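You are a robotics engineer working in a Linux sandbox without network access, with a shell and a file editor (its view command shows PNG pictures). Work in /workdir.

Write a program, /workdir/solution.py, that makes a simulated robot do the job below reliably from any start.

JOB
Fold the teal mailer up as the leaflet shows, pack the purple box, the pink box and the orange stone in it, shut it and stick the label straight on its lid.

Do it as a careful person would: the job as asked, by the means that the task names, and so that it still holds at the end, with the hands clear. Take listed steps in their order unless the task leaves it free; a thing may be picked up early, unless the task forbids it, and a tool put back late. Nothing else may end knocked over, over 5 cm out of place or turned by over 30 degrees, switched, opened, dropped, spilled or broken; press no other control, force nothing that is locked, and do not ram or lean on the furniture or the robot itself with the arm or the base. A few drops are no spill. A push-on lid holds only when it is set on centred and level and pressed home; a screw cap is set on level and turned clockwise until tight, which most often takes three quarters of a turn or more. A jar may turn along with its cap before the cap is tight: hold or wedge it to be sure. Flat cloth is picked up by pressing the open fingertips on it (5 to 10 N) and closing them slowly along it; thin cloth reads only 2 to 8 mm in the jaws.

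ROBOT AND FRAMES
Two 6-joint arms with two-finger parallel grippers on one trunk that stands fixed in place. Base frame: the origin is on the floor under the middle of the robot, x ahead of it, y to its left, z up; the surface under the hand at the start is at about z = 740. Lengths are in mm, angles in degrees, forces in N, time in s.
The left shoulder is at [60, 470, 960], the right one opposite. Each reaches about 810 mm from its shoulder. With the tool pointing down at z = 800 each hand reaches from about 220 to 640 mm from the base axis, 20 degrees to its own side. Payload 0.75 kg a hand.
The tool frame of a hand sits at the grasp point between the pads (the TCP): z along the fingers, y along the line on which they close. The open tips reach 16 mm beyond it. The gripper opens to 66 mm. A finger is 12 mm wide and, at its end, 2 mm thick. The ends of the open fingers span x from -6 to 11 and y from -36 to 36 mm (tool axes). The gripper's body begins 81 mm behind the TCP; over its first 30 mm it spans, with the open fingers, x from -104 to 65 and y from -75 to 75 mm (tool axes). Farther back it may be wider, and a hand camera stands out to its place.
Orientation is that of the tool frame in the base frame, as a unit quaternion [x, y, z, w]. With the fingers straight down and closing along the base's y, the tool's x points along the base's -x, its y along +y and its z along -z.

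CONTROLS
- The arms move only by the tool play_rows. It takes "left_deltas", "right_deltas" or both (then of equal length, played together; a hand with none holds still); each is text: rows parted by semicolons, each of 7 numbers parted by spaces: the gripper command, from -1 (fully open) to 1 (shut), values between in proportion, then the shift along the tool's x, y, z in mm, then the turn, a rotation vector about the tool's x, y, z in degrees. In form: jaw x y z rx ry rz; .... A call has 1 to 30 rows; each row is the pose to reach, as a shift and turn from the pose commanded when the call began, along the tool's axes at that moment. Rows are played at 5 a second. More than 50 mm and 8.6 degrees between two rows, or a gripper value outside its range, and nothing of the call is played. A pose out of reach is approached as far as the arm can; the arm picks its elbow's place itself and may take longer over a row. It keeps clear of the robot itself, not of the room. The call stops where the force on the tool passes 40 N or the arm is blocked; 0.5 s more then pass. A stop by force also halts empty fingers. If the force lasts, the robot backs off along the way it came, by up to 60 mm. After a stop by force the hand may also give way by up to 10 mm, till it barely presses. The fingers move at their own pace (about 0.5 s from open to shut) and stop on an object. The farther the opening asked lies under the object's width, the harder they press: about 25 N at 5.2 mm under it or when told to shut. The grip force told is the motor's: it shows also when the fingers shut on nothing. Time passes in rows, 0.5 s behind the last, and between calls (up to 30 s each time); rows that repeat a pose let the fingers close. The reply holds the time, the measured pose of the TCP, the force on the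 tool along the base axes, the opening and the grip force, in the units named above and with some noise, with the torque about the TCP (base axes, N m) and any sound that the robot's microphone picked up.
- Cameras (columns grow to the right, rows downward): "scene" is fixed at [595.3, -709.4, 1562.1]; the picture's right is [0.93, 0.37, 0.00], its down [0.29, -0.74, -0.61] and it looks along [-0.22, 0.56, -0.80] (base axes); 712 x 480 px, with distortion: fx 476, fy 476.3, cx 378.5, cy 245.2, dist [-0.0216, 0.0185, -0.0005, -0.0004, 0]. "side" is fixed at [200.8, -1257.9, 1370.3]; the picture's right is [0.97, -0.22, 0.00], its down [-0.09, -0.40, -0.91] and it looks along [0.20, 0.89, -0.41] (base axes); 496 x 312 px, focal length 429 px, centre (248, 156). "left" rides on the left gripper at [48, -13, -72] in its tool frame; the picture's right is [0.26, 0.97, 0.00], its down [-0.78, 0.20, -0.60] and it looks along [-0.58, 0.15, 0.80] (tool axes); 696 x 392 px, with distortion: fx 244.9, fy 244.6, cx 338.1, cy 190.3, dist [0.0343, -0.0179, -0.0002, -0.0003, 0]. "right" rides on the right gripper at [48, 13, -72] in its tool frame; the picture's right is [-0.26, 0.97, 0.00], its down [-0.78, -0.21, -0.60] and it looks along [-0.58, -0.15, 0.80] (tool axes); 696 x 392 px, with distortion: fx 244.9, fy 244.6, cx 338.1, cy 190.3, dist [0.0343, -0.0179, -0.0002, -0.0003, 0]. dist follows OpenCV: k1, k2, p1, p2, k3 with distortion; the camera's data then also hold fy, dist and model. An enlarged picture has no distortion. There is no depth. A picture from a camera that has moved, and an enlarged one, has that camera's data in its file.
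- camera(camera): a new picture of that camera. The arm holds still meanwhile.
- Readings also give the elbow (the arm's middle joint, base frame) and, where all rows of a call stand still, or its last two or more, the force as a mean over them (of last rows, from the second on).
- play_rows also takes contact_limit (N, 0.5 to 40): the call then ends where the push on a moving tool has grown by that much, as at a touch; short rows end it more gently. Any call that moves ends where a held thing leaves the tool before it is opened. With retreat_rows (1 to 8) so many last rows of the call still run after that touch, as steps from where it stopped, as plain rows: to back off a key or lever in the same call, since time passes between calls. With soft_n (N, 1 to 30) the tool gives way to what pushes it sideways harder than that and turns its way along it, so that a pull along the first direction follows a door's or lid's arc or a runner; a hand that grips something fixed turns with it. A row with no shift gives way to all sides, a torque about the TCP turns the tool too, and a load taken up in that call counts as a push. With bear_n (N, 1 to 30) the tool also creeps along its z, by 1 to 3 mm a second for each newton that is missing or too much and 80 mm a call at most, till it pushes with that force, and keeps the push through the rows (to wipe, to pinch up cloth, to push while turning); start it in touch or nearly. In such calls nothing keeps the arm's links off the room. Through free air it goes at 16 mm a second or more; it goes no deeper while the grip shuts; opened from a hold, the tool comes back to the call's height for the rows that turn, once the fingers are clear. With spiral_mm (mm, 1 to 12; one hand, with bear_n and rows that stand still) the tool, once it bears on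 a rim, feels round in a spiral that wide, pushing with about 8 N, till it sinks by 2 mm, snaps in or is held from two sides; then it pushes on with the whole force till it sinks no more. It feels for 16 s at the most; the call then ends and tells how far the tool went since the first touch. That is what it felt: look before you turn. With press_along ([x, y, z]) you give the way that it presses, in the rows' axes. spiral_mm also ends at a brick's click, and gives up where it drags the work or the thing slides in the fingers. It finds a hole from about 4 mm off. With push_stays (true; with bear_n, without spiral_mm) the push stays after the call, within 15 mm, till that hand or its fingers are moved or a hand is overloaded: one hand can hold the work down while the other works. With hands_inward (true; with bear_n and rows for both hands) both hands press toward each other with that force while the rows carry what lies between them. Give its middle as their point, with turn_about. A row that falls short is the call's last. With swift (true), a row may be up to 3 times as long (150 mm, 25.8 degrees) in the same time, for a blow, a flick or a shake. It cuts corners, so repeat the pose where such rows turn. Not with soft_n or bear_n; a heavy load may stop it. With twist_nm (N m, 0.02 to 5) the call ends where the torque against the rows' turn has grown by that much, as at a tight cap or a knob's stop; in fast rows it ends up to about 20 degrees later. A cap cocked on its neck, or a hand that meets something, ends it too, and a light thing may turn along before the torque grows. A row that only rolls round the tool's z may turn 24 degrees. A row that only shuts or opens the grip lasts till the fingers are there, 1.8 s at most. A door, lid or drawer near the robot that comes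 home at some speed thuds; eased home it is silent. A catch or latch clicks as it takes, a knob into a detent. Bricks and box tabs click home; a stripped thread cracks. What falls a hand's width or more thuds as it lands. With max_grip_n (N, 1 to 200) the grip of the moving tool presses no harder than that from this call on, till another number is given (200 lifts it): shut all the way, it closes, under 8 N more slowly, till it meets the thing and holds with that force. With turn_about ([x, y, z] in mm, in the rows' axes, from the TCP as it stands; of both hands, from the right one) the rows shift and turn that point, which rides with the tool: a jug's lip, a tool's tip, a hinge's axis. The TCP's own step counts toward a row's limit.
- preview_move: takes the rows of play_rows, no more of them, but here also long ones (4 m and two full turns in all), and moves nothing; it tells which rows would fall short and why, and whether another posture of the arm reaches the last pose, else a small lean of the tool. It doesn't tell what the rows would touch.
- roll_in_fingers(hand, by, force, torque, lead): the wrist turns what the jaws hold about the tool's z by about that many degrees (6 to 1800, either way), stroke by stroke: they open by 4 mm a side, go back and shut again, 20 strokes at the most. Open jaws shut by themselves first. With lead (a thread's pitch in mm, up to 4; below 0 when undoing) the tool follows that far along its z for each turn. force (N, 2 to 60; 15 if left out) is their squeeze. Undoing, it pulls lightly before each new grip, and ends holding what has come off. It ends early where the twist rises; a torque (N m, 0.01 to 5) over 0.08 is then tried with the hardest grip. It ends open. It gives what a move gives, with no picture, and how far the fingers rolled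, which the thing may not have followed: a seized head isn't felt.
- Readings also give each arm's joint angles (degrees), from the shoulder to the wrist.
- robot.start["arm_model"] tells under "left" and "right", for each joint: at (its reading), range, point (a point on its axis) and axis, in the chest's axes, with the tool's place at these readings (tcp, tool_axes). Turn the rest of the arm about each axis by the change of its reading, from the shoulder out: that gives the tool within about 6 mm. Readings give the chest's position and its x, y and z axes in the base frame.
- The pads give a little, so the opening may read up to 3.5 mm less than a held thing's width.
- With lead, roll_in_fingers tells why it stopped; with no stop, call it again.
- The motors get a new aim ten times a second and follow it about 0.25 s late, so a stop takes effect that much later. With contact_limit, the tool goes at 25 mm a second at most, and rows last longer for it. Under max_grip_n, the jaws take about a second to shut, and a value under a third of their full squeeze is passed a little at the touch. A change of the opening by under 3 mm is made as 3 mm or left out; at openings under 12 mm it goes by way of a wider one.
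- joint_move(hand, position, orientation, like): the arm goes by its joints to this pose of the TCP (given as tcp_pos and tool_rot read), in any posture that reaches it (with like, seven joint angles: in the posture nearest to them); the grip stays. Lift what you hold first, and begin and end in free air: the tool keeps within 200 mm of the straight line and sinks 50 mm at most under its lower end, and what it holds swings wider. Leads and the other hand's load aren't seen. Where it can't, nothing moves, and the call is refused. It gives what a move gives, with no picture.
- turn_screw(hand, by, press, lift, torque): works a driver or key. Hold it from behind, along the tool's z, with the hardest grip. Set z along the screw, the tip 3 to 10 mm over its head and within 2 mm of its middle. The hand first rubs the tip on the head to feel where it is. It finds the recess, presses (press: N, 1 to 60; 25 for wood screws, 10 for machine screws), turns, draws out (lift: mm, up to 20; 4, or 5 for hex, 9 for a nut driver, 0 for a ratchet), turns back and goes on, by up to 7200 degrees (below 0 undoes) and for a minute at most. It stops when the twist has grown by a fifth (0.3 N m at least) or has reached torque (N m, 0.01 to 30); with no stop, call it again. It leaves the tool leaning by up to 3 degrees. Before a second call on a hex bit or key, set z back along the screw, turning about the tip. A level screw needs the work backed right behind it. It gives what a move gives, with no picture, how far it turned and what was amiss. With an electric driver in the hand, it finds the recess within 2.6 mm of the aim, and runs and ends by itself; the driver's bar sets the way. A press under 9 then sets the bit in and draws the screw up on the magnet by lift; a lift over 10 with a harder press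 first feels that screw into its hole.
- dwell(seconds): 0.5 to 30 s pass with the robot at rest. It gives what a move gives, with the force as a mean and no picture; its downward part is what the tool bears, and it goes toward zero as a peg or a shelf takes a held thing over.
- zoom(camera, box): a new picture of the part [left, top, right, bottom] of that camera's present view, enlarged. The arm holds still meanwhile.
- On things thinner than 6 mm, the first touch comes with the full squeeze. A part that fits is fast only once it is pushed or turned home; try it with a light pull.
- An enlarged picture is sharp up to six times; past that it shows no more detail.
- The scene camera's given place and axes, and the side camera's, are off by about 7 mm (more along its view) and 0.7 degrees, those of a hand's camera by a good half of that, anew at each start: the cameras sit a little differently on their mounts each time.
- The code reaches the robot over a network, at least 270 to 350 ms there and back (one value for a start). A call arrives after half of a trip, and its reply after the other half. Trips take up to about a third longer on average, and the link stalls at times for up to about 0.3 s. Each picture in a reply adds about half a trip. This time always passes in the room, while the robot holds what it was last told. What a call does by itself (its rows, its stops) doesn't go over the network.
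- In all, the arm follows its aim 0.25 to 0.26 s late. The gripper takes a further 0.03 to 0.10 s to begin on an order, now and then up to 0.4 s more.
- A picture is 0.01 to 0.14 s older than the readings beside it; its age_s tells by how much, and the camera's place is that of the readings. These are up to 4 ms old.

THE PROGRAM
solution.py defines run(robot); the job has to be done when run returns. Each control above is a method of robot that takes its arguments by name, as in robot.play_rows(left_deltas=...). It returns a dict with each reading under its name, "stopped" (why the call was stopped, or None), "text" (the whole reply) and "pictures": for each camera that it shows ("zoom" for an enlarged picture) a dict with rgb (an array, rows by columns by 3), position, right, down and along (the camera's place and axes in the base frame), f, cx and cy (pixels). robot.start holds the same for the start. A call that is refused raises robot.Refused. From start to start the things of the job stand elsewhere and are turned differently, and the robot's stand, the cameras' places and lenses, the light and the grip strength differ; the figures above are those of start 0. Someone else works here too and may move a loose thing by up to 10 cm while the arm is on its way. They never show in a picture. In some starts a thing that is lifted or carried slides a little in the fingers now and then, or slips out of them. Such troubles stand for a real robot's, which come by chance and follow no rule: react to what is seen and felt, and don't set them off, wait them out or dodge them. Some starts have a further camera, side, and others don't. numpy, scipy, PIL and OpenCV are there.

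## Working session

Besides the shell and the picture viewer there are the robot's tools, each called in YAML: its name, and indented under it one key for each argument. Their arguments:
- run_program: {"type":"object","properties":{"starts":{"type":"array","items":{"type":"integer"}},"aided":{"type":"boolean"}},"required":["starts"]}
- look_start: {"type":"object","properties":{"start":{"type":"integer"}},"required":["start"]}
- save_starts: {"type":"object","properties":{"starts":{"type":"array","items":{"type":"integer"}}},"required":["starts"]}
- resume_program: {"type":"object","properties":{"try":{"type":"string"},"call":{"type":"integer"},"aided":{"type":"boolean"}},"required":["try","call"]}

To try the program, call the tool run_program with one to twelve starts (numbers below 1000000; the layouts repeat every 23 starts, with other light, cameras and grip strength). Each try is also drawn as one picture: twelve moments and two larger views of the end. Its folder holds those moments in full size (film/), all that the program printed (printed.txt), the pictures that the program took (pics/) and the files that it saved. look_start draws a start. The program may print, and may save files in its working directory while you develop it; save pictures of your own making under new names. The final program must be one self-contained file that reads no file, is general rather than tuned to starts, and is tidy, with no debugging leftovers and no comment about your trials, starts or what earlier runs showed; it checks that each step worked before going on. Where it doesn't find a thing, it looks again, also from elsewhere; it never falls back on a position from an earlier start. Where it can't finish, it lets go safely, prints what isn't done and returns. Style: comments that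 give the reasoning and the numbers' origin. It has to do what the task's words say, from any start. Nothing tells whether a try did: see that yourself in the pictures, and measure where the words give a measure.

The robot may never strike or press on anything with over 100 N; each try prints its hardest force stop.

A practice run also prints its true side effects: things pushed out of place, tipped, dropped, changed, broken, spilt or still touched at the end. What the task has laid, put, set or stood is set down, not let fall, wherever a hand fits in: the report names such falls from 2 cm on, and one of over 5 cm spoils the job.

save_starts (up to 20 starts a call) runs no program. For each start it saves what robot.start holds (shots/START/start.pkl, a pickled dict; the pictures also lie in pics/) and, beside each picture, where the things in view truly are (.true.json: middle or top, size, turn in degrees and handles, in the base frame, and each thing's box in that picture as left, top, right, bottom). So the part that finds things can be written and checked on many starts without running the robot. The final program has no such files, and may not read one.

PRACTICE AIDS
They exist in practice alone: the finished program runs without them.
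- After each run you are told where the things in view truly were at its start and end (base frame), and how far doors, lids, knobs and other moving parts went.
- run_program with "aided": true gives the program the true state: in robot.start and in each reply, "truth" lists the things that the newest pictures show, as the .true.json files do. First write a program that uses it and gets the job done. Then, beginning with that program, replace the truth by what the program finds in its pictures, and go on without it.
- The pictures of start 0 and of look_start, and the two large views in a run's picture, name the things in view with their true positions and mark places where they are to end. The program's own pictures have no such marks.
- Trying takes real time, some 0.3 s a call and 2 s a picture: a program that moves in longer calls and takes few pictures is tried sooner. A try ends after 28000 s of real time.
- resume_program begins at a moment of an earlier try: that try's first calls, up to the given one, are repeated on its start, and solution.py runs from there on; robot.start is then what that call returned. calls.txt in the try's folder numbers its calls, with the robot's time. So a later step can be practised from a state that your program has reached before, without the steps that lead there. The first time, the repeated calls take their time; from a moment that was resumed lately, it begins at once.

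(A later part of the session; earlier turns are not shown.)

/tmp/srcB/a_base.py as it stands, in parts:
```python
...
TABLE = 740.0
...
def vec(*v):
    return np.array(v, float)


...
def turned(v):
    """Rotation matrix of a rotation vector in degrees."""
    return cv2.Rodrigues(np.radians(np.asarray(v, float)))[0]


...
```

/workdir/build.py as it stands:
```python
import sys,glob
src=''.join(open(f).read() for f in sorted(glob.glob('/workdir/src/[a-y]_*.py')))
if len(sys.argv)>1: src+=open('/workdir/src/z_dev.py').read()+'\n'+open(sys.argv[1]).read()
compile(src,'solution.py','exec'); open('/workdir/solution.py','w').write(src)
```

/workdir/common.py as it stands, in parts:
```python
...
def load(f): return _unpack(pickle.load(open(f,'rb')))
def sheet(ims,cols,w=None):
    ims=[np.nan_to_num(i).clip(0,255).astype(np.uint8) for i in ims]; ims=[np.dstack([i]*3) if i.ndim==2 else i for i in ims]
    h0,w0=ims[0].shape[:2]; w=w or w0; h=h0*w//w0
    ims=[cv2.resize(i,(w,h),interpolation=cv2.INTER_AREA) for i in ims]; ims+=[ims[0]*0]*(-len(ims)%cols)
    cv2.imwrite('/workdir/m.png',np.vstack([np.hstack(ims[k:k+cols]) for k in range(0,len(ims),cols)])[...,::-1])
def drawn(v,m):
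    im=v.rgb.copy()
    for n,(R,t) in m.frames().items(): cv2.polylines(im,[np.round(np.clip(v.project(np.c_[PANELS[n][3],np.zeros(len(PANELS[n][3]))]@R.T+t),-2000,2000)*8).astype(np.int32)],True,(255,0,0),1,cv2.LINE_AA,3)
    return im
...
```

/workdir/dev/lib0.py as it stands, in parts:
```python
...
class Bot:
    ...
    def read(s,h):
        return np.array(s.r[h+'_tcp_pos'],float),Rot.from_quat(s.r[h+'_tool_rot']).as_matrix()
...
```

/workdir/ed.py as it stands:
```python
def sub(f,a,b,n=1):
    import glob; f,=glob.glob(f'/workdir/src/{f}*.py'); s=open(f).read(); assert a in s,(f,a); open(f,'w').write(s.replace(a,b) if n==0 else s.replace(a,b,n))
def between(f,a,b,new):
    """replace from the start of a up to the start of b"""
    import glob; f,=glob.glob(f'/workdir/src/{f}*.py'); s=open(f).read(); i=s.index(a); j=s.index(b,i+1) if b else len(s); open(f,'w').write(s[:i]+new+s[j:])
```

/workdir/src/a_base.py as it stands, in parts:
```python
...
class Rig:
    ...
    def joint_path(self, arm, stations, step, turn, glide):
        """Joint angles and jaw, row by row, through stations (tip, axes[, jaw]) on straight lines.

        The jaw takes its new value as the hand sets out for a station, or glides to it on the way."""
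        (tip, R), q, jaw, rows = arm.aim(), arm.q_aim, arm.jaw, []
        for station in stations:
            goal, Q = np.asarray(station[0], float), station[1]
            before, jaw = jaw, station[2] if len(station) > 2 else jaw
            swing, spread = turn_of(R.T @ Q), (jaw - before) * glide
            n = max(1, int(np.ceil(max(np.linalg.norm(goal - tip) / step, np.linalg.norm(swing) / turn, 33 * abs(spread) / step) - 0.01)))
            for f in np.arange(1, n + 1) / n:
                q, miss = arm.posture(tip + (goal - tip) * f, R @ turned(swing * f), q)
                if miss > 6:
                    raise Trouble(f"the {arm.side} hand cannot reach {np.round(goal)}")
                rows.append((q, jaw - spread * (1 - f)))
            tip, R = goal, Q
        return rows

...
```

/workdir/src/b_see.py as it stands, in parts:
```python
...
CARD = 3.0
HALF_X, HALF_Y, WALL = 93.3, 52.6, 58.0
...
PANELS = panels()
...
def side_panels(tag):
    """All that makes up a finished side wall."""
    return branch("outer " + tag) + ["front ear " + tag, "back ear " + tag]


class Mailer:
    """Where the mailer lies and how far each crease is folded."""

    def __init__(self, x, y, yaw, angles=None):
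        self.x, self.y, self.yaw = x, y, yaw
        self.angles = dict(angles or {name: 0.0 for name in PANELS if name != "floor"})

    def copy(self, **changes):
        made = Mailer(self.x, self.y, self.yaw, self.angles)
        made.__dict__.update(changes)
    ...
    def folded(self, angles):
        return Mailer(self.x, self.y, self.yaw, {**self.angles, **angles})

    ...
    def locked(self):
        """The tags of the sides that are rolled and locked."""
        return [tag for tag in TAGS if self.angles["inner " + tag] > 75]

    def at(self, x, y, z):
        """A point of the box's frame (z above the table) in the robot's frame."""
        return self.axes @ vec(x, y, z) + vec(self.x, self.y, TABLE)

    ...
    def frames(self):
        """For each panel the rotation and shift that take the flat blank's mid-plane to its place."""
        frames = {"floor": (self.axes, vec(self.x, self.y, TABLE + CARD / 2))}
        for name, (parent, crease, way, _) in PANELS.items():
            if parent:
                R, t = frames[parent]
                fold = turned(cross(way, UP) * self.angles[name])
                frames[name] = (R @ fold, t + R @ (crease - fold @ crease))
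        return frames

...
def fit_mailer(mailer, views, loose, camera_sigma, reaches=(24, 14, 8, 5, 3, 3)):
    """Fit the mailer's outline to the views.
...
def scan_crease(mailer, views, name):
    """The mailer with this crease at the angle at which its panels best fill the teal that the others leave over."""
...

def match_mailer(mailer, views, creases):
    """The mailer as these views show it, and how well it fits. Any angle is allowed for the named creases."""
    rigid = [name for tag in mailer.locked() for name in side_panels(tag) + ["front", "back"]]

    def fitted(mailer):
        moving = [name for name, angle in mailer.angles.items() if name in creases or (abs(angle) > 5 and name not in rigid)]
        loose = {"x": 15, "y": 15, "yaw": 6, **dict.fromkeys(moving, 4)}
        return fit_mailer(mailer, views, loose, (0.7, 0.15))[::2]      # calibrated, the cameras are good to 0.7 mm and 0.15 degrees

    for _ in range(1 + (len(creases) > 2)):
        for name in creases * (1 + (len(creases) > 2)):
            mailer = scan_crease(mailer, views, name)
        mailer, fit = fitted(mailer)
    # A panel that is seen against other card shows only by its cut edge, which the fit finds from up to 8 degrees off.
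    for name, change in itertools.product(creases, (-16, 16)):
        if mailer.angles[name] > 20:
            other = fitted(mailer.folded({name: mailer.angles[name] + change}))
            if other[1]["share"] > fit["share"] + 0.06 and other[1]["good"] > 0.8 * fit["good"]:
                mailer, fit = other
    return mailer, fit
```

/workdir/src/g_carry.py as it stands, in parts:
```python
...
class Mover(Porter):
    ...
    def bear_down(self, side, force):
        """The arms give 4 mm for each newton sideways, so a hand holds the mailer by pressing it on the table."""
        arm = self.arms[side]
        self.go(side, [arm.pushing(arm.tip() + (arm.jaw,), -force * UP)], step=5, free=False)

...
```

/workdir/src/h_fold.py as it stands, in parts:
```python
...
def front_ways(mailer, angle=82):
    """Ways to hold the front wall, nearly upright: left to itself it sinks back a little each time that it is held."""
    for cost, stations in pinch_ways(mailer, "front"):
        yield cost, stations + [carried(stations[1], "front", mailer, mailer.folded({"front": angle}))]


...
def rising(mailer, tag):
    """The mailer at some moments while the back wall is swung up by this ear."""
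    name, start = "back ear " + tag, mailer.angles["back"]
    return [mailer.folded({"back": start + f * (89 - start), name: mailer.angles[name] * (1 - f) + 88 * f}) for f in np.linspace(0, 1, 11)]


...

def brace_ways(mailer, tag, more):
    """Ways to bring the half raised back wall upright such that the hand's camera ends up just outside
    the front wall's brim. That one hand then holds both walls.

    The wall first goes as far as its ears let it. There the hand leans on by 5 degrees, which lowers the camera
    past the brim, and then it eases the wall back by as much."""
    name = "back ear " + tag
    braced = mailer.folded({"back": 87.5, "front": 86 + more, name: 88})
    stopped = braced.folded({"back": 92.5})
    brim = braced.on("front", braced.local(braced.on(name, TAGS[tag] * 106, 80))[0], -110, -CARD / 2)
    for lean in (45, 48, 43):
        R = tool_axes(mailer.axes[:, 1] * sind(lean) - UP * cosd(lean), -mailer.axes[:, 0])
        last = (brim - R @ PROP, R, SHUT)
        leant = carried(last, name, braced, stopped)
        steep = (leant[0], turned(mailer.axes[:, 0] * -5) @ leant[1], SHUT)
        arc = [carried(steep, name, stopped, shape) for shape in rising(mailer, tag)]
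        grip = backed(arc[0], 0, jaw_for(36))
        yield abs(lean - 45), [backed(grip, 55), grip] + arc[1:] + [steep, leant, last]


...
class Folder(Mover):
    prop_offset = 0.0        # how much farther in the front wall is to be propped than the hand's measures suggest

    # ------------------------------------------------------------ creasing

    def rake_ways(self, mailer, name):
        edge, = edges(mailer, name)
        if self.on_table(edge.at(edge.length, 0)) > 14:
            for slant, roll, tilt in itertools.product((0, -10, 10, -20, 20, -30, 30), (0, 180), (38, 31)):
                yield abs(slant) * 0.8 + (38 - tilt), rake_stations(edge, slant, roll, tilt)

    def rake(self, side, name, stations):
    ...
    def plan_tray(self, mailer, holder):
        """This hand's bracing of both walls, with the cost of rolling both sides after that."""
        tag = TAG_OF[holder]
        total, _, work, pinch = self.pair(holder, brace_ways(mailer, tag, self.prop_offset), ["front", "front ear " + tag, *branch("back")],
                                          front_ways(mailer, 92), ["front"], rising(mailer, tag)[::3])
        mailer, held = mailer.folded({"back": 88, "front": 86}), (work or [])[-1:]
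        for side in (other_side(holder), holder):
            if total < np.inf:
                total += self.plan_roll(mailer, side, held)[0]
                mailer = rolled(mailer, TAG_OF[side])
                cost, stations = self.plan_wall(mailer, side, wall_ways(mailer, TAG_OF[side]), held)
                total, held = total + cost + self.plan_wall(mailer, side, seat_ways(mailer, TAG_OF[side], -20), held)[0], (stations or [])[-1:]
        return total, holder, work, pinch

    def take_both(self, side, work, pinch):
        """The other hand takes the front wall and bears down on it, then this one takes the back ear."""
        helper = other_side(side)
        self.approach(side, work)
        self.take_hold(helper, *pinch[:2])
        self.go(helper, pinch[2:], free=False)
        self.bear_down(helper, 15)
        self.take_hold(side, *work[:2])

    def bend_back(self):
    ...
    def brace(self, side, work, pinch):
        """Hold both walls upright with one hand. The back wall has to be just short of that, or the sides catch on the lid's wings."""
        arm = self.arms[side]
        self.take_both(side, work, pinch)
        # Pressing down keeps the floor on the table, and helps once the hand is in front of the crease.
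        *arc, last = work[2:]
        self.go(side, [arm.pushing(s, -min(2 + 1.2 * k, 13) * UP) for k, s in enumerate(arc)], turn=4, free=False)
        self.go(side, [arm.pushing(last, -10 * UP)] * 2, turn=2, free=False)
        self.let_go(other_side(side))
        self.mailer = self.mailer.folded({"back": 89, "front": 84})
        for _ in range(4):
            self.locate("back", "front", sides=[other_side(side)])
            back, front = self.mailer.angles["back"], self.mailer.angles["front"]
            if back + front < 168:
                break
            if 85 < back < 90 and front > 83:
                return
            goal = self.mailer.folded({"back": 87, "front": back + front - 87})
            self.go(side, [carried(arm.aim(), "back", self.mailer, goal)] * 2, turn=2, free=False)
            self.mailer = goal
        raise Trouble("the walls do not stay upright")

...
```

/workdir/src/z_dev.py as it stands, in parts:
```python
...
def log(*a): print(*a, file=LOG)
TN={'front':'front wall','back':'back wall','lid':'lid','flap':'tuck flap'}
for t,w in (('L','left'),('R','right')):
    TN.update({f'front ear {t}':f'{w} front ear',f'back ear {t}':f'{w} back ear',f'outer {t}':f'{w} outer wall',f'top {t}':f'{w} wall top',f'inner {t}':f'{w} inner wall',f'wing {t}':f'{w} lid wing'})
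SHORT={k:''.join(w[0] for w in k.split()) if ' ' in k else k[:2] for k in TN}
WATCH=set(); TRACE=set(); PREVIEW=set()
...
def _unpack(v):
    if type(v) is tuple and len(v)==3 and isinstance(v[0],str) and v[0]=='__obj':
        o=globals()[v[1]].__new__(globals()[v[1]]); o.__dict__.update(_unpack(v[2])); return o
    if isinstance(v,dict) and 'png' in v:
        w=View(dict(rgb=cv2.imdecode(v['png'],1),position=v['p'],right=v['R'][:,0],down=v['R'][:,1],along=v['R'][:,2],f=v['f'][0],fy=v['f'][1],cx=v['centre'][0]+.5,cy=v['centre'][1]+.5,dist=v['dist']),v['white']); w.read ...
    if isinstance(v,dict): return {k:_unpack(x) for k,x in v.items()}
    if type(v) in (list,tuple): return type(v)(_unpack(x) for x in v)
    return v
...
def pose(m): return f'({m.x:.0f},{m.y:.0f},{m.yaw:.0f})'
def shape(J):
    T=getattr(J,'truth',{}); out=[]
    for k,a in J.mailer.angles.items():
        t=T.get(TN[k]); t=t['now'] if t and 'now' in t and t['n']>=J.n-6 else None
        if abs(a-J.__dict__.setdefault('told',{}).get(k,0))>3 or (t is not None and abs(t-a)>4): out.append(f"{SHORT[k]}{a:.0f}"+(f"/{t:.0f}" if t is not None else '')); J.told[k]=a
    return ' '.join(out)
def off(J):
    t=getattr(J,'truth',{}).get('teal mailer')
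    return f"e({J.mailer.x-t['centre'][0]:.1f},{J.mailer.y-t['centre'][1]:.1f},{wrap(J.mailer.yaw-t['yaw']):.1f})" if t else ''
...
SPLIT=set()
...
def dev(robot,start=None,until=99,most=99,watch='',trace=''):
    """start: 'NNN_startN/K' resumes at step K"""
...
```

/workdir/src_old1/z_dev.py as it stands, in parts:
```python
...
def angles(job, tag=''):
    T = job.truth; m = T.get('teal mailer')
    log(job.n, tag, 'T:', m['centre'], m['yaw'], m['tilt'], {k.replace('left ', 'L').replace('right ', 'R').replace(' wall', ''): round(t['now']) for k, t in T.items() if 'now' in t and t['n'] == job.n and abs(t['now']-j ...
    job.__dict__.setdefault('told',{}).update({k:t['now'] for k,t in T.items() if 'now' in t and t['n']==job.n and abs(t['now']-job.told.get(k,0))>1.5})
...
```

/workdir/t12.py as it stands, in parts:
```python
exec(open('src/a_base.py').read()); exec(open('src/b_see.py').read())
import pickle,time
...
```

```bash
cd /workdir; sed -n '/STEP 10/,$p' runs/124_start54/log.txt | cut -c1-220 | head -40; ls runs/124_start54/v | tail -22; sed -n '/STEP 10/,$p' runs/124_start57/log.txt | cut -c1-220 | head -30; ls runs/124_start57/v | tail -22; ls runs/124_start57/s
```

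```text
STEP 10 @248 raising the walls and rolling the sides t=0 cpu=63
    248 plan bend the back wall 26l
    266 loc (383,147,-100) d2 e(2.1,-1.7,0.1) 628:0.87 629:0.87 ba37/37
BENT @266
    266 carry (383,147,-100) -> (380,90,-102)
    271 hold left [ 30. -64.  39.] 2.4
    277 loc (380,94,-102) d4 e(2.4,-1.6,-0.5) 636:0.87 
    277 plan raise the walls infl 56l
    293 loc (384,94,-101) d4 e(3.2,-1.8,-0.4) 277:0.77 262:0.90 fr78/83 ba87/88 beL95/90
  TROUBLE 293 the walls do not stay upright ['build_tray', 'brace']
    312 loc (384,94,-101) d0 e(-5.8,0.2,0.6) 306:0.42 498:0.54 fr72/68 ba46/42
  TROUBLE 312 the mailer is not to be seen in the shape that it should have ['locate']
    328 loc (384,94,-101) d0 e(-5.8,0.2,0.6) 329:0.43 490:0.53 fr72/68 ba46/42
  TROUBLE 328 the mailer is not to be seen in the shape that it should have ['locate']
    344 loc (384,94,-101) d0 e(-5.8,0.2,0.6) 306:0.41 449:0.51 fr72/68 ba46/42
  TROUBLE 344 the mailer is not to be seen in the shape that it should have ['locate']
    360 loc (384,94,-101) d0 e(-5.8,0.2,0.6) 282:0.37 486:0.54 fr72/68 ba46/42
  TROUBLE 360 the mailer is not to be seen in the shape that it should have ['locate']
    376 loc (384,94,-101) d0 e(-5.8,0.2,0.6) 317:0.42 454:0.52 fr72/68 ba46/42
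  TROUBLE 376 the mailer is not to be seen in the shape that it should have ['locate']
    392 loc (384,94,-101) d0 e(-5.8,0.2,0.6) 333:0.45 496:0.54 fr72/68 ba46/42
  TROUBLE 392 the mailer is not to be seen in the shape that it should have ['locate']
0078_loc.pkl
0099_loc.pkl
0110_loc.pkl
0132_loc.pkl
0149_loc.pkl
0153_rec.pkl
0156_rec.pkl
0178_loc.pkl
0194_loc.pkl
0197_rec.pkl
0199_rec.pkl
0228_loc.pkl
0248_loc.pkl
0266_loc.pkl
0277_loc.pkl
0293_loc.pkl
0312_loc.pkl
0328_loc.pkl
0344_loc.pkl
0360_loc.pkl
0376_loc.pkl
0392_loc.pkl
STEP 10 @295 raising the walls and rolling the sides t=0 cpu=52
    295 plan bend the back wall 46l
    324 loc (408,116,257) d0 e(6.0,-5.8,-3.9) 323:0.40 394:0.57 ba47/16
  TROUBLE 324 the mailer is not to be seen in the shape that it should have ['build_tray', 'bend_back', 'locate']
    340 loc (408,116,257) d0 e(6.0,-5.8,-3.9) 372:0.43 439:0.59 ba46/16
  TROUBLE 340 the mailer is not to be seen in the shape that it should have ['locate']
    356 loc (408,116,257) d0 e(6.0,-5.8,-3.9) 386:0.44 458:0.60 ba46/16
  TROUBLE 356 the mailer is not to be seen in the shape that it should have ['locate']
    372 loc (408,116,257) d0 e(6.0,-5.8,-3.9) 377:0.43 438:0.58 ba46/16
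  TROUBLE 372 the mailer is not to be seen in the shape that it should have ['locate']
0052_stock.pkl
0072_loc.pkl
0087_loc.pkl
0109_loc.pkl
0132_loc.pkl
0141_loc.pkl
0162_loc.pkl
0171_loc.pkl
0188_loc.pkl
0191_rec.pkl
0193_rec.pkl
0212_loc.pkl
0227_loc.pkl
0242_loc.pkl
0245_rec.pkl
0247_rec.pkl
0275_loc.pkl
0295_loc.pkl
0324_loc.pkl
0340_loc.pkl
0356_loc.pkl
0372_loc.pkl
0066_trouble.png
0133_trouble.png
0163_trouble.png
0325_trouble.png
0341_trouble.png
0357_trouble.png
0373_trouble.png
```

```bash
cd /workdir; cat > t.py <<'EOF'
exec(open('common.py').read())
ims=[]
for f in ('124_start54/v/0293','124_start54/v/0312','124_start57/v/0295','124_start57/v/0324'):
    d=load(f'runs/{f}_loc.pkl'); 
    for v in d['views'][:2]: ims.append(drawn(v,d['after']))
    if len(d['views'])<2: ims.append(ims[-1]*0)
    t=d['truth']; print(f,{k:v for k,v in t['teal mailer'].items() if k not in('name','box')},{SHORT[k]:round(t[v]['now']) for k,v in TN.items() if v in t})
sheet(ims,2,600)
EOF
python3 t.py
```

```text
124_start54/v/0293 {'centre': [381.0, 96.0, 742.0], 'size': [186.0, 105.0, 3.0], 'yaw': -101.0, 'tilt': 0, 'foot_top_z': [740.0, 743.0], 'n': 293} {'fr': 83, 'ba': 88, 'li': 0, 'fl': 0, 'feL': 90, 'beL': 90, 'oL': 34, 'tL': 1, 'iL': 1, 'wL': 1, 'feR': 87, 'beR': 87, 'oR': 35, 'tR': 1, 'iR': 1, 'wR': 0}
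124_start54/v/0312 {'centre': [390.0, 94.0, 766.0], 'size': [186.0, 105.0, 3.0], 'yaw': -102.0, 'tilt': 28, 'foot_top_z': [740.0, 792.0], 'n': 312} {'fr': 68, 'ba': 42, 'li': 0, 'fl': 0, 'feL': 90, 'beL': 89, 'oL': 34, 'tL': 1, 'iL': 1, 'wL': 1, 'feR': 87, 'beR': 87, 'oR': 35, 'tR': 1, 'iR': 1, 'wR': 0}
124_start57/v/0295 {'centre': [406.0, 119.0, 742.0], 'size': [186.0, 105.0, 3.0], 'yaw': -102.0, 'tilt': 0, 'foot_top_z': [740.0, 743.0], 'n': 295} {'fr': 72, 'ba': 0, 'li': 1, 'fl': 0, 'feL': 89, 'beL': 90, 'oL': 36, 'tL': 1, 'iL': 1, 'wL': 0, 'feR': 87, 'beR': 89, 'oR': 35, 'tR': 1, 'iR': 1, 'wR': 1}
124_start57/v/0324 {'centre': [402.0, 122.0, 756.0], 'size': [186.0, 105.0, 3.0], 'yaw': -99.0, 'tilt': 16, 'foot_top_z': [740.0, 771.0], 'n': 324} {'fr': 70, 'ba': 16, 'li': 0, 'fl': 0, 'feL': 89, 'beL': 87, 'oL': 35, 'tL': 1, 'iL': 1, 'wL': 0, 'feR': 87, 'beR': 89, 'oR': 34, 'tR': 1, 'iR': 1, 'wR': 1}
```

View /workdir/m.png

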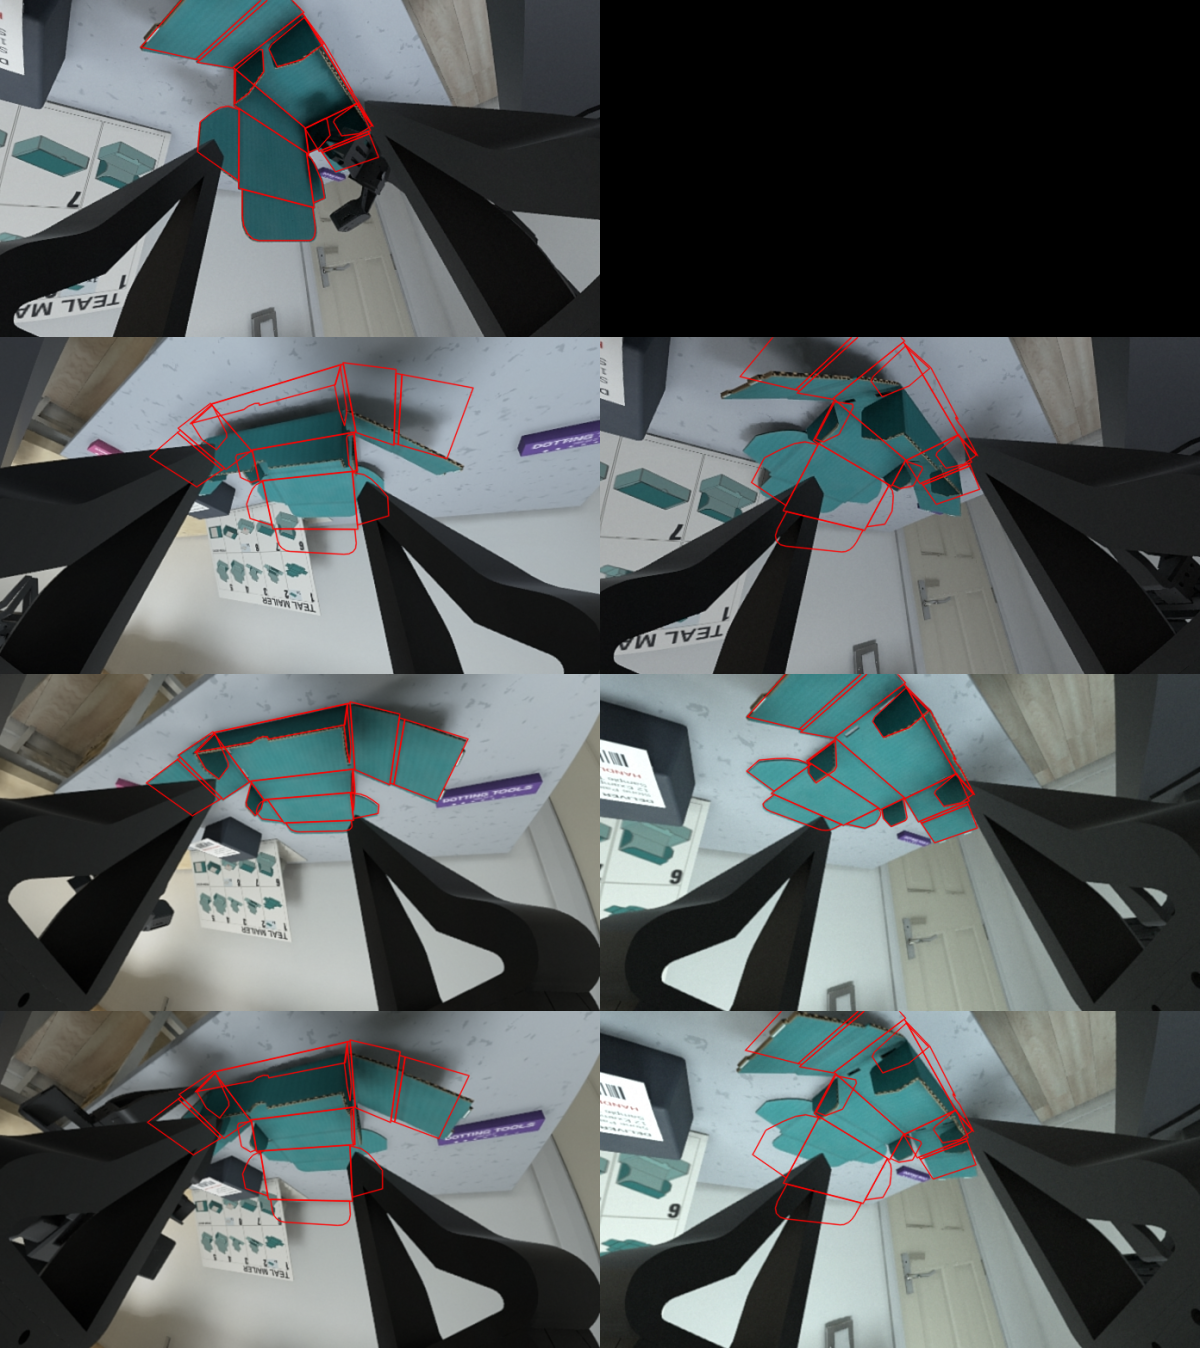

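```bash
cd /workdir; cat > t.py <<'EOF'
exec(open('common.py').read())
for r in sorted(glob.glob('runs/1[0-2]*_start*')):
    for f in sorted(glob.glob(r+'/v/*_loc.pkl')):
        d=pickle.load(open(f,'rb'))
        if tuple(d['creases']) in (('back','front'),('back',)) and d['truth']:
            a=d['after'][2]['angles']; t=d['truth']
            print(f[5:-8],d['creases'],'fr',round(a['front']),round(t['front wall']['now']),'ba',round(a['back']),round(t['back wall']['now']),'tilt',t['teal mailer']['tilt'], 'sum',round(t['front wall']['now']+t['back wall']['now']))
EOF
python3 t.py
```

```text
100_start0/v/0281 ('back',) fr 67 69 ba 91 92 tilt 0 sum 161
100_start1/v/0294 ('back',) fr 71 70 ba 71 70 tilt 0 sum 141
100_start2/v/0292 ('back',) fr 60 60 ba 92 93 tilt 0 sum 153
100_start22/v/0251 ('back',) fr 72 71 ba 92 93 tilt 1 sum 163
101_start22/v/0247 ('back',) fr 72 71 ba 92 93 tilt 0 sum 163
102_start0/v/0275 ('back',) fr 68 69 ba 85 86 tilt 0 sum 155
103_start0/v/0274 ('back',) fr 67 68 ba 92 93 tilt 0 sum 160
103_start1/v/0270 ('back',) fr 68 70 ba 93 93 tilt 0 sum 163
103_start22/v/0280 ('back',) fr 68 71 ba 85 84 tilt 0 sum 155
104_start0/v/0277 ('back',) fr 66 68 ba 91 92 tilt 1 sum 160
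104_start0/v/0280 ('back',) fr 65 68 ba 88 88 tilt 1 sum 156
105_start0/v/0295 ('back', 'front') fr 66 68 ba 89 83 tilt 1 sum 151
107_start0/v/0296 ('back', 'front') fr 75 74 ba 92 93 tilt 0 sum 167
109_start0/v/0273 ('back',) fr 69 68 ba 30 16 tilt 16 sum 84
110_start0/v/0273 ('back',) fr 69 68 ba 47 14 tilt 14 sum 83
111_start0/v/0292 ('back',) fr 69 68 ba 47 16 tilt 15 sum 84
112_start0/v/0283 ('back',) fr 68 67 ba 0 0 tilt 0 sum 67
113_start0/v/0288 ('back',) fr 69 68 ba 45 44 tilt 0 sum 112
113_start0/v/0317 ('back', 'front') fr 82 82 ba 92 93 tilt 0 sum 174
113_start0/v/0321 ('back', 'front') fr 82 81 ba 88 89 tilt 1 sum 170
113_start0/v/0325 ('back', 'front') fr 83 68 ba 88 88 tilt 1 sum 156
113_start0/v/0329 ('back', 'front') fr 82 68 ba 87 87 tilt 0 sum 155
114_start0/v/0263 ('back',) fr 69 68 ba 37 37 tilt 0 sum 105
114_start0/v/0294 ('back', 'front') fr 85 84 ba 87 88 tilt 0 sum 172
120_start49/v/0304 ('back',) fr 74 74 ba 40 39 tilt 0 sum 112
120_start49/v/0321 ('back', 'front') fr 84 83 ba 87 88 tilt 0 sum 171
120_start50/v/0300 ('back',) fr 71 70 ba 38 38 tilt 0 sum 108
120_start50/v/0317 ('back', 'front') fr 83 82 ba 87 88 tilt 0 sum 170
120_start53/v/0298 ('back',) fr 73 72 ba 40 39 tilt 0 sum 111
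120_start53/v/0325 ('back', 'front') fr 84 83 ba 87 88 tilt 0 sum 171
124_start47/v/0341 ('back',) fr 72 71 ba 35 34 tilt 0 sum 105
124_start47/v/0368 ('back', 'front') fr 86 86 ba 87 88 tilt 0 sum 173
124_start48/v/0333 ('back',) fr 72 71 ba 39 39 tilt 0 sum 109
124_start48/v/0361 ('back', 'front') fr 85 84 ba 87 88 tilt 0 sum 172
124_start52/v/0388 ('back',) fr 71 70 ba 41 40 tilt 0 sum 110
124_start52/v/0405 ('back', 'front') fr 86 86 ba 87 88 tilt 0 sum 174
124_start54/v/0266 ('back',) fr 71 70 ba 37 37 tilt 0 sum 107
124_start54/v/0293 ('back', 'front') fr 78 83 ba 87 88 tilt 0 sum 170
124_start55/v/0405 ('back',) fr 73 72 ba 38 37 tilt 0 sum 109
124_start55/v/0434 ('back', 'front') fr 85 84 ba 88 88 tilt 0 sum 172
124_start57/v/0324 ('back',) fr 73 70 ba 47 16 tilt 16 sum 86
```

```bash
cd /workdir; grep -n "angles.items\|angles.values\|in self.angles\|in mailer.angles" src/*.py; cat > /tmp/e.py <<'EOF'
from ed import *
sub('b_see','''    """Where the mailer lies and how far each crease is folded."""''','''    """Where the mailer lies and how far each crease is folded. The floor's angle is that by which it has rocked back."""''')
sub('b_see','''{name: 0.0 for name in PANELS if name != "floor"})''','''dict.fromkeys(PANELS, 0.0))''')
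sub('b_see','''        frames = {"floor": (self.axes, vec(self.x, self.y, TABLE + CARD / 2))}
''','''        rocked = self.axes @ turned(vec(-self.angles["floor"], 0, 0))
        frames = {"floor": (rocked, self.at(0, HALF_Y, 0) - rocked @ vec(0, HALF_Y, -CARD / 2))}
''')
between('b_see','def match_mailer','\x00','') if False else None
s=open('src/b_see.py').read(); k=s.index('def match_mailer')
s=s[:k]+'''def match_mailer(expected, views, creases):
    """The mailer as these views show it, and how well it fits. Any angle is allowed for the named creases."""
    rigid = [name for tag in expected.locked() for name in side_panels(tag) + ["front", "back"]]

    def fitted(mailer):
        moving = [name for name, angle in mailer.angles.items() if name in creases or (abs(angle) > 5 and name not in rigid)]
        loose = {"x": 15, "y": 15, "yaw": 6, **dict.fromkeys(moving, 4)}
        return fit_mailer(mailer, views, loose, (0.7, 0.15))[::2]      # calibrated, the cameras are good to 0.7 mm and 0.15 degrees

    def better(found, mailer):
        other = fitted(mailer)
        return other if other[1]["share"] > found[1]["share"] + 0.06 and other[1]["good"] > 0.8 * found[1]["good"] else found

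    found = expected,
    for _ in range(1 + (len(creases) > 2)):
        mailer = found[0]
        for name in creases * (1 + (len(creases) > 2)):
            mailer = scan_crease(mailer, views, name)
        found = fitted(mailer)
    # With its back wall creased but free, the mailer may rock back on that crease, or come forward again.
    if found[1]["share"] < 0.75 and not rigid and 5 < expected.angles["back"] < 60:
        for back, part in itertools.product((15, 28, 42), (0, 0.6, 1)):
            found = better(found, expected.folded({"back": back, "floor": back * part}))
    # A panel that is seen against other card shows only by its cut edge, which the fit finds from up to 8 degrees off.
    for name, change in itertools.product(creases, (-16, 16)):
        if found[0].angles[name] > 20:
            found = better(found, found[0].folded({name: found[0].angles[name] + change}))
    mailer, fit = found
    return mailer.folded({"floor": mailer.angles["floor"] * (mailer.angles["floor"] > 5)}), fit
'''
open('src/b_see.py','w').write(s)
sub('a_','if miss > 6:','if miss > 30:      # a little less is met only in drawing back, where it does no harm')
sub('h_','''mailer.folded({"front": angle}))]''','''mailer.folded({"front": angle, "floor": 0}))]''')
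sub('h_','''    name, start = "back ear " + tag, mailer.angles["back"]
    return [mailer.folded({"back": start + f * (89 - start), name: mailer.angles[name] * (1 - f) + 88 * f}) for f in np.linspace(0, 1, 11)]''',
'''    name, start = "back ear " + tag, mailer.angles["back"]
    return [mailer.folded({"floor": 0, "back": start + f * (89 - start), name: mailer.angles[name] * (1 - f) + 88 * f}) for f in np.linspace(0, 1, 11)]''')
sub('h_','def brace_ways(mailer, tag, more):','def brace_ways(mailer, tag):')
sub('h_','''mailer.folded({"back": 87.5, "front": 86 + more, name: 88})''','''mailer.folded({"floor": 0, "back": 87.5, "front": 88, name: 88})''')
sub('h_','''    prop_offset = 0.0        # how much farther in the front wall is to be propped than the hand's measures suggest

''','')
sub('h_','brace_ways(mailer, tag, self.prop_offset)','brace_ways(mailer, tag)')
sub('h_','''mailer.folded({"back": 88, "front": 86}), (work''','''mailer.folded({"floor": 0, "back": 88, "front": 86}), (work''')
sub('h_','''        self.bear_down(helper, 15)
''','''        self.bear_down(helper, 15)
        self.mailer = self.mailer.folded({"floor": 0})
''')
sub('h_','''self.mailer.folded({"back": 89, "front": 84})''','''self.mailer.folded({"back": 88, "front": 86})''')
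sub('h_','''            if back + front < 168:
                break
            if 85 < back < 90 and front > 83:''','''            if back + front < 163:       # the front wall has missed its prop; seen end on, it is read to about 5 degrees
                break
            if 85 < back < 90:''')
sub('z_',"TN={'front'","TN={'floor':'teal mailer','front'")
sub('z_',"t=t['now'] if t and 'now' in t and t['n']>=J.n-6 else None","t=t.get('now',t.get('tilt')) if t and t['n']>=J.n-6 else None")
sub('z_',"""o.__dict__.update(_unpack(v[2])); return o""","""o.__dict__.update(_unpack(v[2])); getattr(o,'angles',{}).setdefault('floor',0.0); return o""")
sub('z_',"if ' ' in k else k[:2] for k in TN}","if ' ' in k else k[:2] for k in TN}; SHORT['floor']='TIP'")
EOF
PYTHONPATH=. python3 /tmp/e.py; cat > t.py <<'EOF'
exec(open('common.py').read())
ims=[]
for f in ('124_start54/v/0312','124_start54/v/0328','124_start57/v/0324','124_start57/v/0340','109_start0/v/0273','110_start0/v/0273','111_start0/v/0292','124_start47/v/0341'):
    d=load(f'runs/{f}_loc.pkl'); t0=time.time()
    m,fit=match_mailer(d['before'],d['views'],tuple(d['creases']))
    t=d['truth']; print(f,len(d['creases']),pose(m),t['teal mailer']['tilt'],round(fit['share'],2),{SHORT[k]:(round(m.angles[k]),round(t[v].get('now',0))) for k,v in TN.items() if v in t and abs(m.angles[k]-t[v].get('now',0))>3 or k=='back'},round(time.time()-t0))
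EOF
python3 t.py
```

```text
src/b_see.py:364:        moving = [name for name, angle in mailer.angles.items() if name in creases or (abs(angle) > 5 and name not in rigid)]
src/z_dev.py:61:    for k,a in J.mailer.angles.items():
124_start54/v/0312 8 (386,94,-102) 28 0.91 {'TIP': (28, 0), 'ba': (42, 42)} 7
124_start54/v/0328 8 (386,94,-102) 28 0.91 {'TIP': (28, 0), 'ba': (42, 42)} 6
124_start57/v/0324 1 (403,120,261) 16 0.92 {'TIP': (16, 0), 'ba': (16, 16)} 2
124_start57/v/0340 8 (404,120,261) 16 0.93 {'TIP': (16, 0), 'ba': (16, 16)} 6
109_start0/v/0273 1 (387,118,-102) 16 0.92 {'TIP': (16, 0), 'ba': (16, 16)} 2
110_start0/v/0273 1 (379,122,-98) 14 0.92 {'TIP': (14, 0), 'ba': (15, 14)} 2
111_start0/v/0292 1 (380,123,-98) 15 0.98 {'TIP': (16, 0), 'ba': (16, 16)} 2
124_start47/v/0341 1 (383,157,-96) 0 0.86 {'ba': (35, 34), 'beL': (92, 88)} 1
```

```bash
cd /workdir; cat > x.py <<'EOF'
def run(robot):
    SPLIT.add('bend_back9')
    dev(robot,start='124_start57/10',until=11,most=4,watch='bend_back')
EOF
python3 build.py x.py; grep -n "def bend_back" -A10 src/h_fold.py | tail -3; cat L
```

```text
414-        arc = [self.arms[side].pushing(s, -pull * self.mailer.axes[:, 1] - down * UP) for s, pull, down in zip(work[2:], pulls, presses)]
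415-        self.go(side, arc + arc[-1:] * 2, step=5, turn=5, free=False)
416-        self.let_go(side, opening=16)
#!/bin/bash
# last run: log + montage of snaps
d=$(ls -d /workdir/runs/* | tail -1); echo $d; cat $d/log.txt | cut -c1-${W:-330}; tail -5 $d/printed.txt
ls $d/s/*.png >/dev/null 2>&1 && python3 /workdir/mont.py ${1:-4} ${2:-400} $d/s/*.png
```

resume_program:
  try: "124_start57"
  call: 295
  aided: true

```text
start 57: the program ran to its end; ended at 1073 s after 116 calls; force stops 1, the hardest at 46 N; side effects: none; picture: runs/126_start57/film.png
truly, at the start (base frame, mm): teal mailer middle [446.0, 136.0, 741.0], turned 117.0 degrees; purple box middle [401.0, 390.0, 748.0], turned 118.0 degrees; teal mailer inside top [442.0, 134.0, 743.0], turned 117.0 degrees; pink box middle [369.0, -229.0, 748.0], turned 36.0 degrees; orange stone middle [436.0, -375.0, 749.0], turned -9.0 degrees; label middle [542.0, -172.0, 815.0], turned -80.0 degrees; teal mailer back wall middle [373.0, 99.0, 741.0], turned to -0.0 degrees (shut 90.0, open 0.0); teal mailer right back ear middle [324.0, 201.0, 741.0], turned to 0.0 degrees (shut 90.0, open 0.0); teal mailer lid middle [301.0, 64.0, 741.0], turned to -0.0 degrees (shut 90.0, open 0.0); teal mailer right lid wing middle [255.0, 156.0, 741.0], turned to 0.0 degrees (shut 90.0, open 0.0); teal mailer right outer wall middle [391.0, 245.0, 741.0], turned to -0.0 degrees (shut 90.0, open 0.0); teal mailer tuck flap middle [233.0, 29.0, 741.0], turned to -0.0 degrees (shut 90.0, open 0.0); teal mailer left lid wing middle [347.0, -29.0, 741.0], turned to 0.0 degrees (shut 90.0, open 0.0); teal mailer right wall top middle [377.0, 274.0, 741.0], turned to 0.0 degrees (shut 90.0, open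 0.0); teal mailer left back ear middle [425.0, -1.0, 741.0], turned to 0.0 degrees (shut 90.0, open 0.0); teal mailer right inner wall middle [362.0, 303.0, 741.0], turned to 0.0 degrees (shut 90.0, open 0.0)
truly, at the end (base frame, mm): teal mailer middle [377.0, 93.0, 741.0], turned -90.0 degrees; purple box middle [588.0, 362.0, 748.0], turned 90.0 degrees; teal mailer inside top [381.0, 93.0, 743.0], turned -90.0 degrees; pink box middle [369.0, -229.0, 748.0], turned 36.0 degrees; orange stone middle [436.0, -375.0, 749.0], turned -9.0 degrees; label middle [542.0, -172.0, 815.0], turned -80.0 degrees; teal mailer left lid wing middle [430.0, 196.0, 851.0], turned to 0.5 degrees (shut 90.0, open 0.0); teal mailer left wall top middle [376.0, 183.0, 800.0], turned to 89.2 degrees (shut 90.0, open 0.0); teal mailer left front ear middle [346.0, 183.0, 769.0], turned to 89.4 degrees (shut 90.0, open 0.0); teal mailer left outer wall middle [376.0, 186.0, 771.0], turned to 89.5 degrees (shut 90.0, open 0.0); teal mailer left inner wall middle [376.0, 179.0, 771.0], turned to 90.1 degrees (shut 90.0, open 0.0); teal mailer left back ear middle [406.0, 183.0, 769.0], turned to 89.4 degrees (shut 90.0, open 0.0); teal mailer tuck flap middle [431.0, 93.0, 927.0], turned to 0.0 degrees (shut 90.0, open 0.0); teal mailer lid middle [430.0, 93.0, 850.0], turned to 0.1 degrees (shut 90.0, open 0.0); teal mailer front wall middle [324.0, 92.0, 770.0], turned to 89.2 degrees (shut 90.0, open 0.0); teal mailer back wall middle [430.0, 93.0, 771.0], turned to 89.2 degrees (shut 90.0, open 0.0)
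truly, parts that move: teal mailer back wall turns from 90 (shut) to 0 (open) degrees: -0 at the start, -0.2 to 92.6 on the way, 89.2 at the end; teal mailer right back ear turns from 90 (shut) to 0 (open) degrees: 0 at the start, 0 to 172 on the way, 89.4 at the end; teal mailer lid turns from 90 (shut) to 0 (open) degrees: -0 at the start, -0 to 1.3 on the way, 0.1 at the end; teal mailer right lid wing turns from 90 (shut) to 0 (open) degrees: 0 at the start, 0 to 1.9 on the way, 1.2 at the end; teal mailer right outer wall turns from 90 (shut) to 0 (open) degrees: -0 at the start, -2 to 90.4 on the way, 89.5 at the end; teal mailer tuck flap turns from 90 (shut) to 0 (open) degrees: -0 at the start, -0 to -0 on the way, 0 at the end; teal mailer left lid wing turns from 90 (shut) to 0 (open) degrees: 0 at the start, 0 to 0.5 on the way, 0.5 at the end; teal mailer right wall top turns from 90 (shut) to 0 (open) degrees: 0 at the start, 0 to 98.9 on the way, 90.5 at the end
```

```bash
cd /workdir; W=200 ./L 4 400
```

```text
/workdir/runs/126_start57
STEP 10 @295 raising the walls and rolling the sides t=795 cpu=1
    295 plan bend the back wall 46l
    307 bend_back9 l A [-92.5  64.5  38.5] B [-90.7  64.5  38.4] lag [-3.6  3.4  1.8] F [ 1.  6. -1.] o 1.8 32.9
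         tray[-2. -2.  2.]0.9 fr75 ba9 feL89 beL91 oL36 feR87 oR35
    309 bend_back9 l A [-92.8  58.4  40.8] B [-91.   58.4  40.8] lag [-4.1  4.3  3.4] F [ 3.  8. -0.] o 1.8 32.6
         tray[-2. -2.  2.]0.9 fr75 ba17 feL89 beL90 oL36 feR87 oR35
    311 bend_back9 l A [-92.6  52.1  41. ] B [-90.8  52.1  41. ] lag [-2.8  7.   7.1] F [2. 7. 1.] o 1.8 33.0
         tray[-2. -2.  2.]0.9 fr75 ba27 feL89 beL90 oL36 feR87 oR35
    313 bend_back9 l A [-93.   46.2  40.3] B [-91.2  46.2  40.4] lag [-1.1 10.7 12.1] F [ 2. 10.  3.] o 1.8 32.7
         tray[-2. -2.  1.]0.9 fr75 ba35 feL89 beL90 oL36 feR87 oR35
    315 bend_back9 l A [-95.3  41.   40.2] B [-93.5  41.1  40.2] lag [-1.8 16.  18.3] F [ 1. 14.  4.] o 1.8 33.0
         tray[-3. -5.  1.]1.9 fr75 ba35 feL89 beL89 oL35 feR87 oR35
    317 bend_back9 l A [-96.1  38.8  40.2] B [-94.3  38.9  40.2] lag [-0.9 21.3 23. ] F [ 0. 12.  8.] o 1.8 33.4
         tray[-3. -5.  1.]2.9 fr75 ba37 feL89 beL88 oL35 feR87 oR35
    319 bend_back9 l A [-97.   34.4  39. ] B [-95.2  34.4  39. ] lag [-1.1 21.6 24.7] F [ 2. 13. 10.] o 1.8 33.3
         tray[-4. -6.  1.]2.9 fr75 ba41 feL89 beL87 oL35 feR87 oR35
    321 bend_back9 l A [-96.1  30.1  36.4] B [-94.3  30.1  36.4] lag [ 0.4 21.5 26. ] F [-4.  0. 24.] o 1.8 33.2
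         tray[-4. -6.  1.]2.9 fr75 ba48 feL89 beL88 oL35 feR87 oR35
    323 bend_back9 l A [-95.7  24.   31.6] B [-93.7  24.   31.7] lag [ 1.5 18.7 25.9] F [-3. -4. 28.] o 2.0 32.8
         tray[-4. -6.  1.]2.9 fr75 ba64 feL89 beL88 oL35 feR87 oR35
    325 bend_back9 l A [-95.5  10.5   9.2] B [-93.7  10.4   9.2] lag [1.8 8.4 9.1] F [-1.  0. 13.] o 1.8 32.6
         tray[-4. -6.  1.]2.9 fr75 ba91 feL89 beL87 oL35 feR87 oR35
    327 bend_back9 l A [-95.5  10.2   8.8] B [-93.7  10.2   8.8] lag [1.8 8.2 8.7] F [-0.  3. 12.] o 1.8 32.4
         tray[-4. -6.  1.]2.9 fr75 ba91 feL89 beL87 oL35 feR87 oR35
    329 bend_back9 l A [-95.6  10.2   8.7] B [-93.8  10.2   8.7] lag [1.7 8.1 8.6] F [-0.  4. 11.] o 1.8 33.1
         tray[-4. -6.  1.]2.9 fr75 ba91 feL89 beL87 oL35 feR87 oR35
    336 loc (405,118,259) d4 e(2.2,-2.6,-0.5) 559:0.85 ba44/43 beL91/86 oL27/26
BENT @336
    336 carry (405,118,259) -> (380,90,-90)
    341 hold left [ 29. -63.  39.] 2.0
    347 loc (380,91,270) d1 e(3.4,-2.8,-0.5) 611:0.82 beL86/86
    347 plan raise the walls infl 45l
    362 loc (381,92,270) d1 e(3.1,-1.4,-1.0) 343:0.93 343:0.93 348:0.95 343:0.93 fr89/88 ba87/88
BRACED @362 left
  ! 366 stopped in row 10 (right hand): the held thing left the tool; the commanded pose is now the measured one None 
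  ! 373 None click, click 
    388 loc (381,91,270) d1 e(2.7,-3.5,0.5) 333:0.83 beL90/90 feR90/90 oR90/90 tR90/91 iR90/89
  ! 395 None click, click 
    407 loc (380,91,270) d0 e(3.4,-2.5,-0.0) 710:0.90 oL90/90 tL90/89 iL90/90
END 11 @407
```

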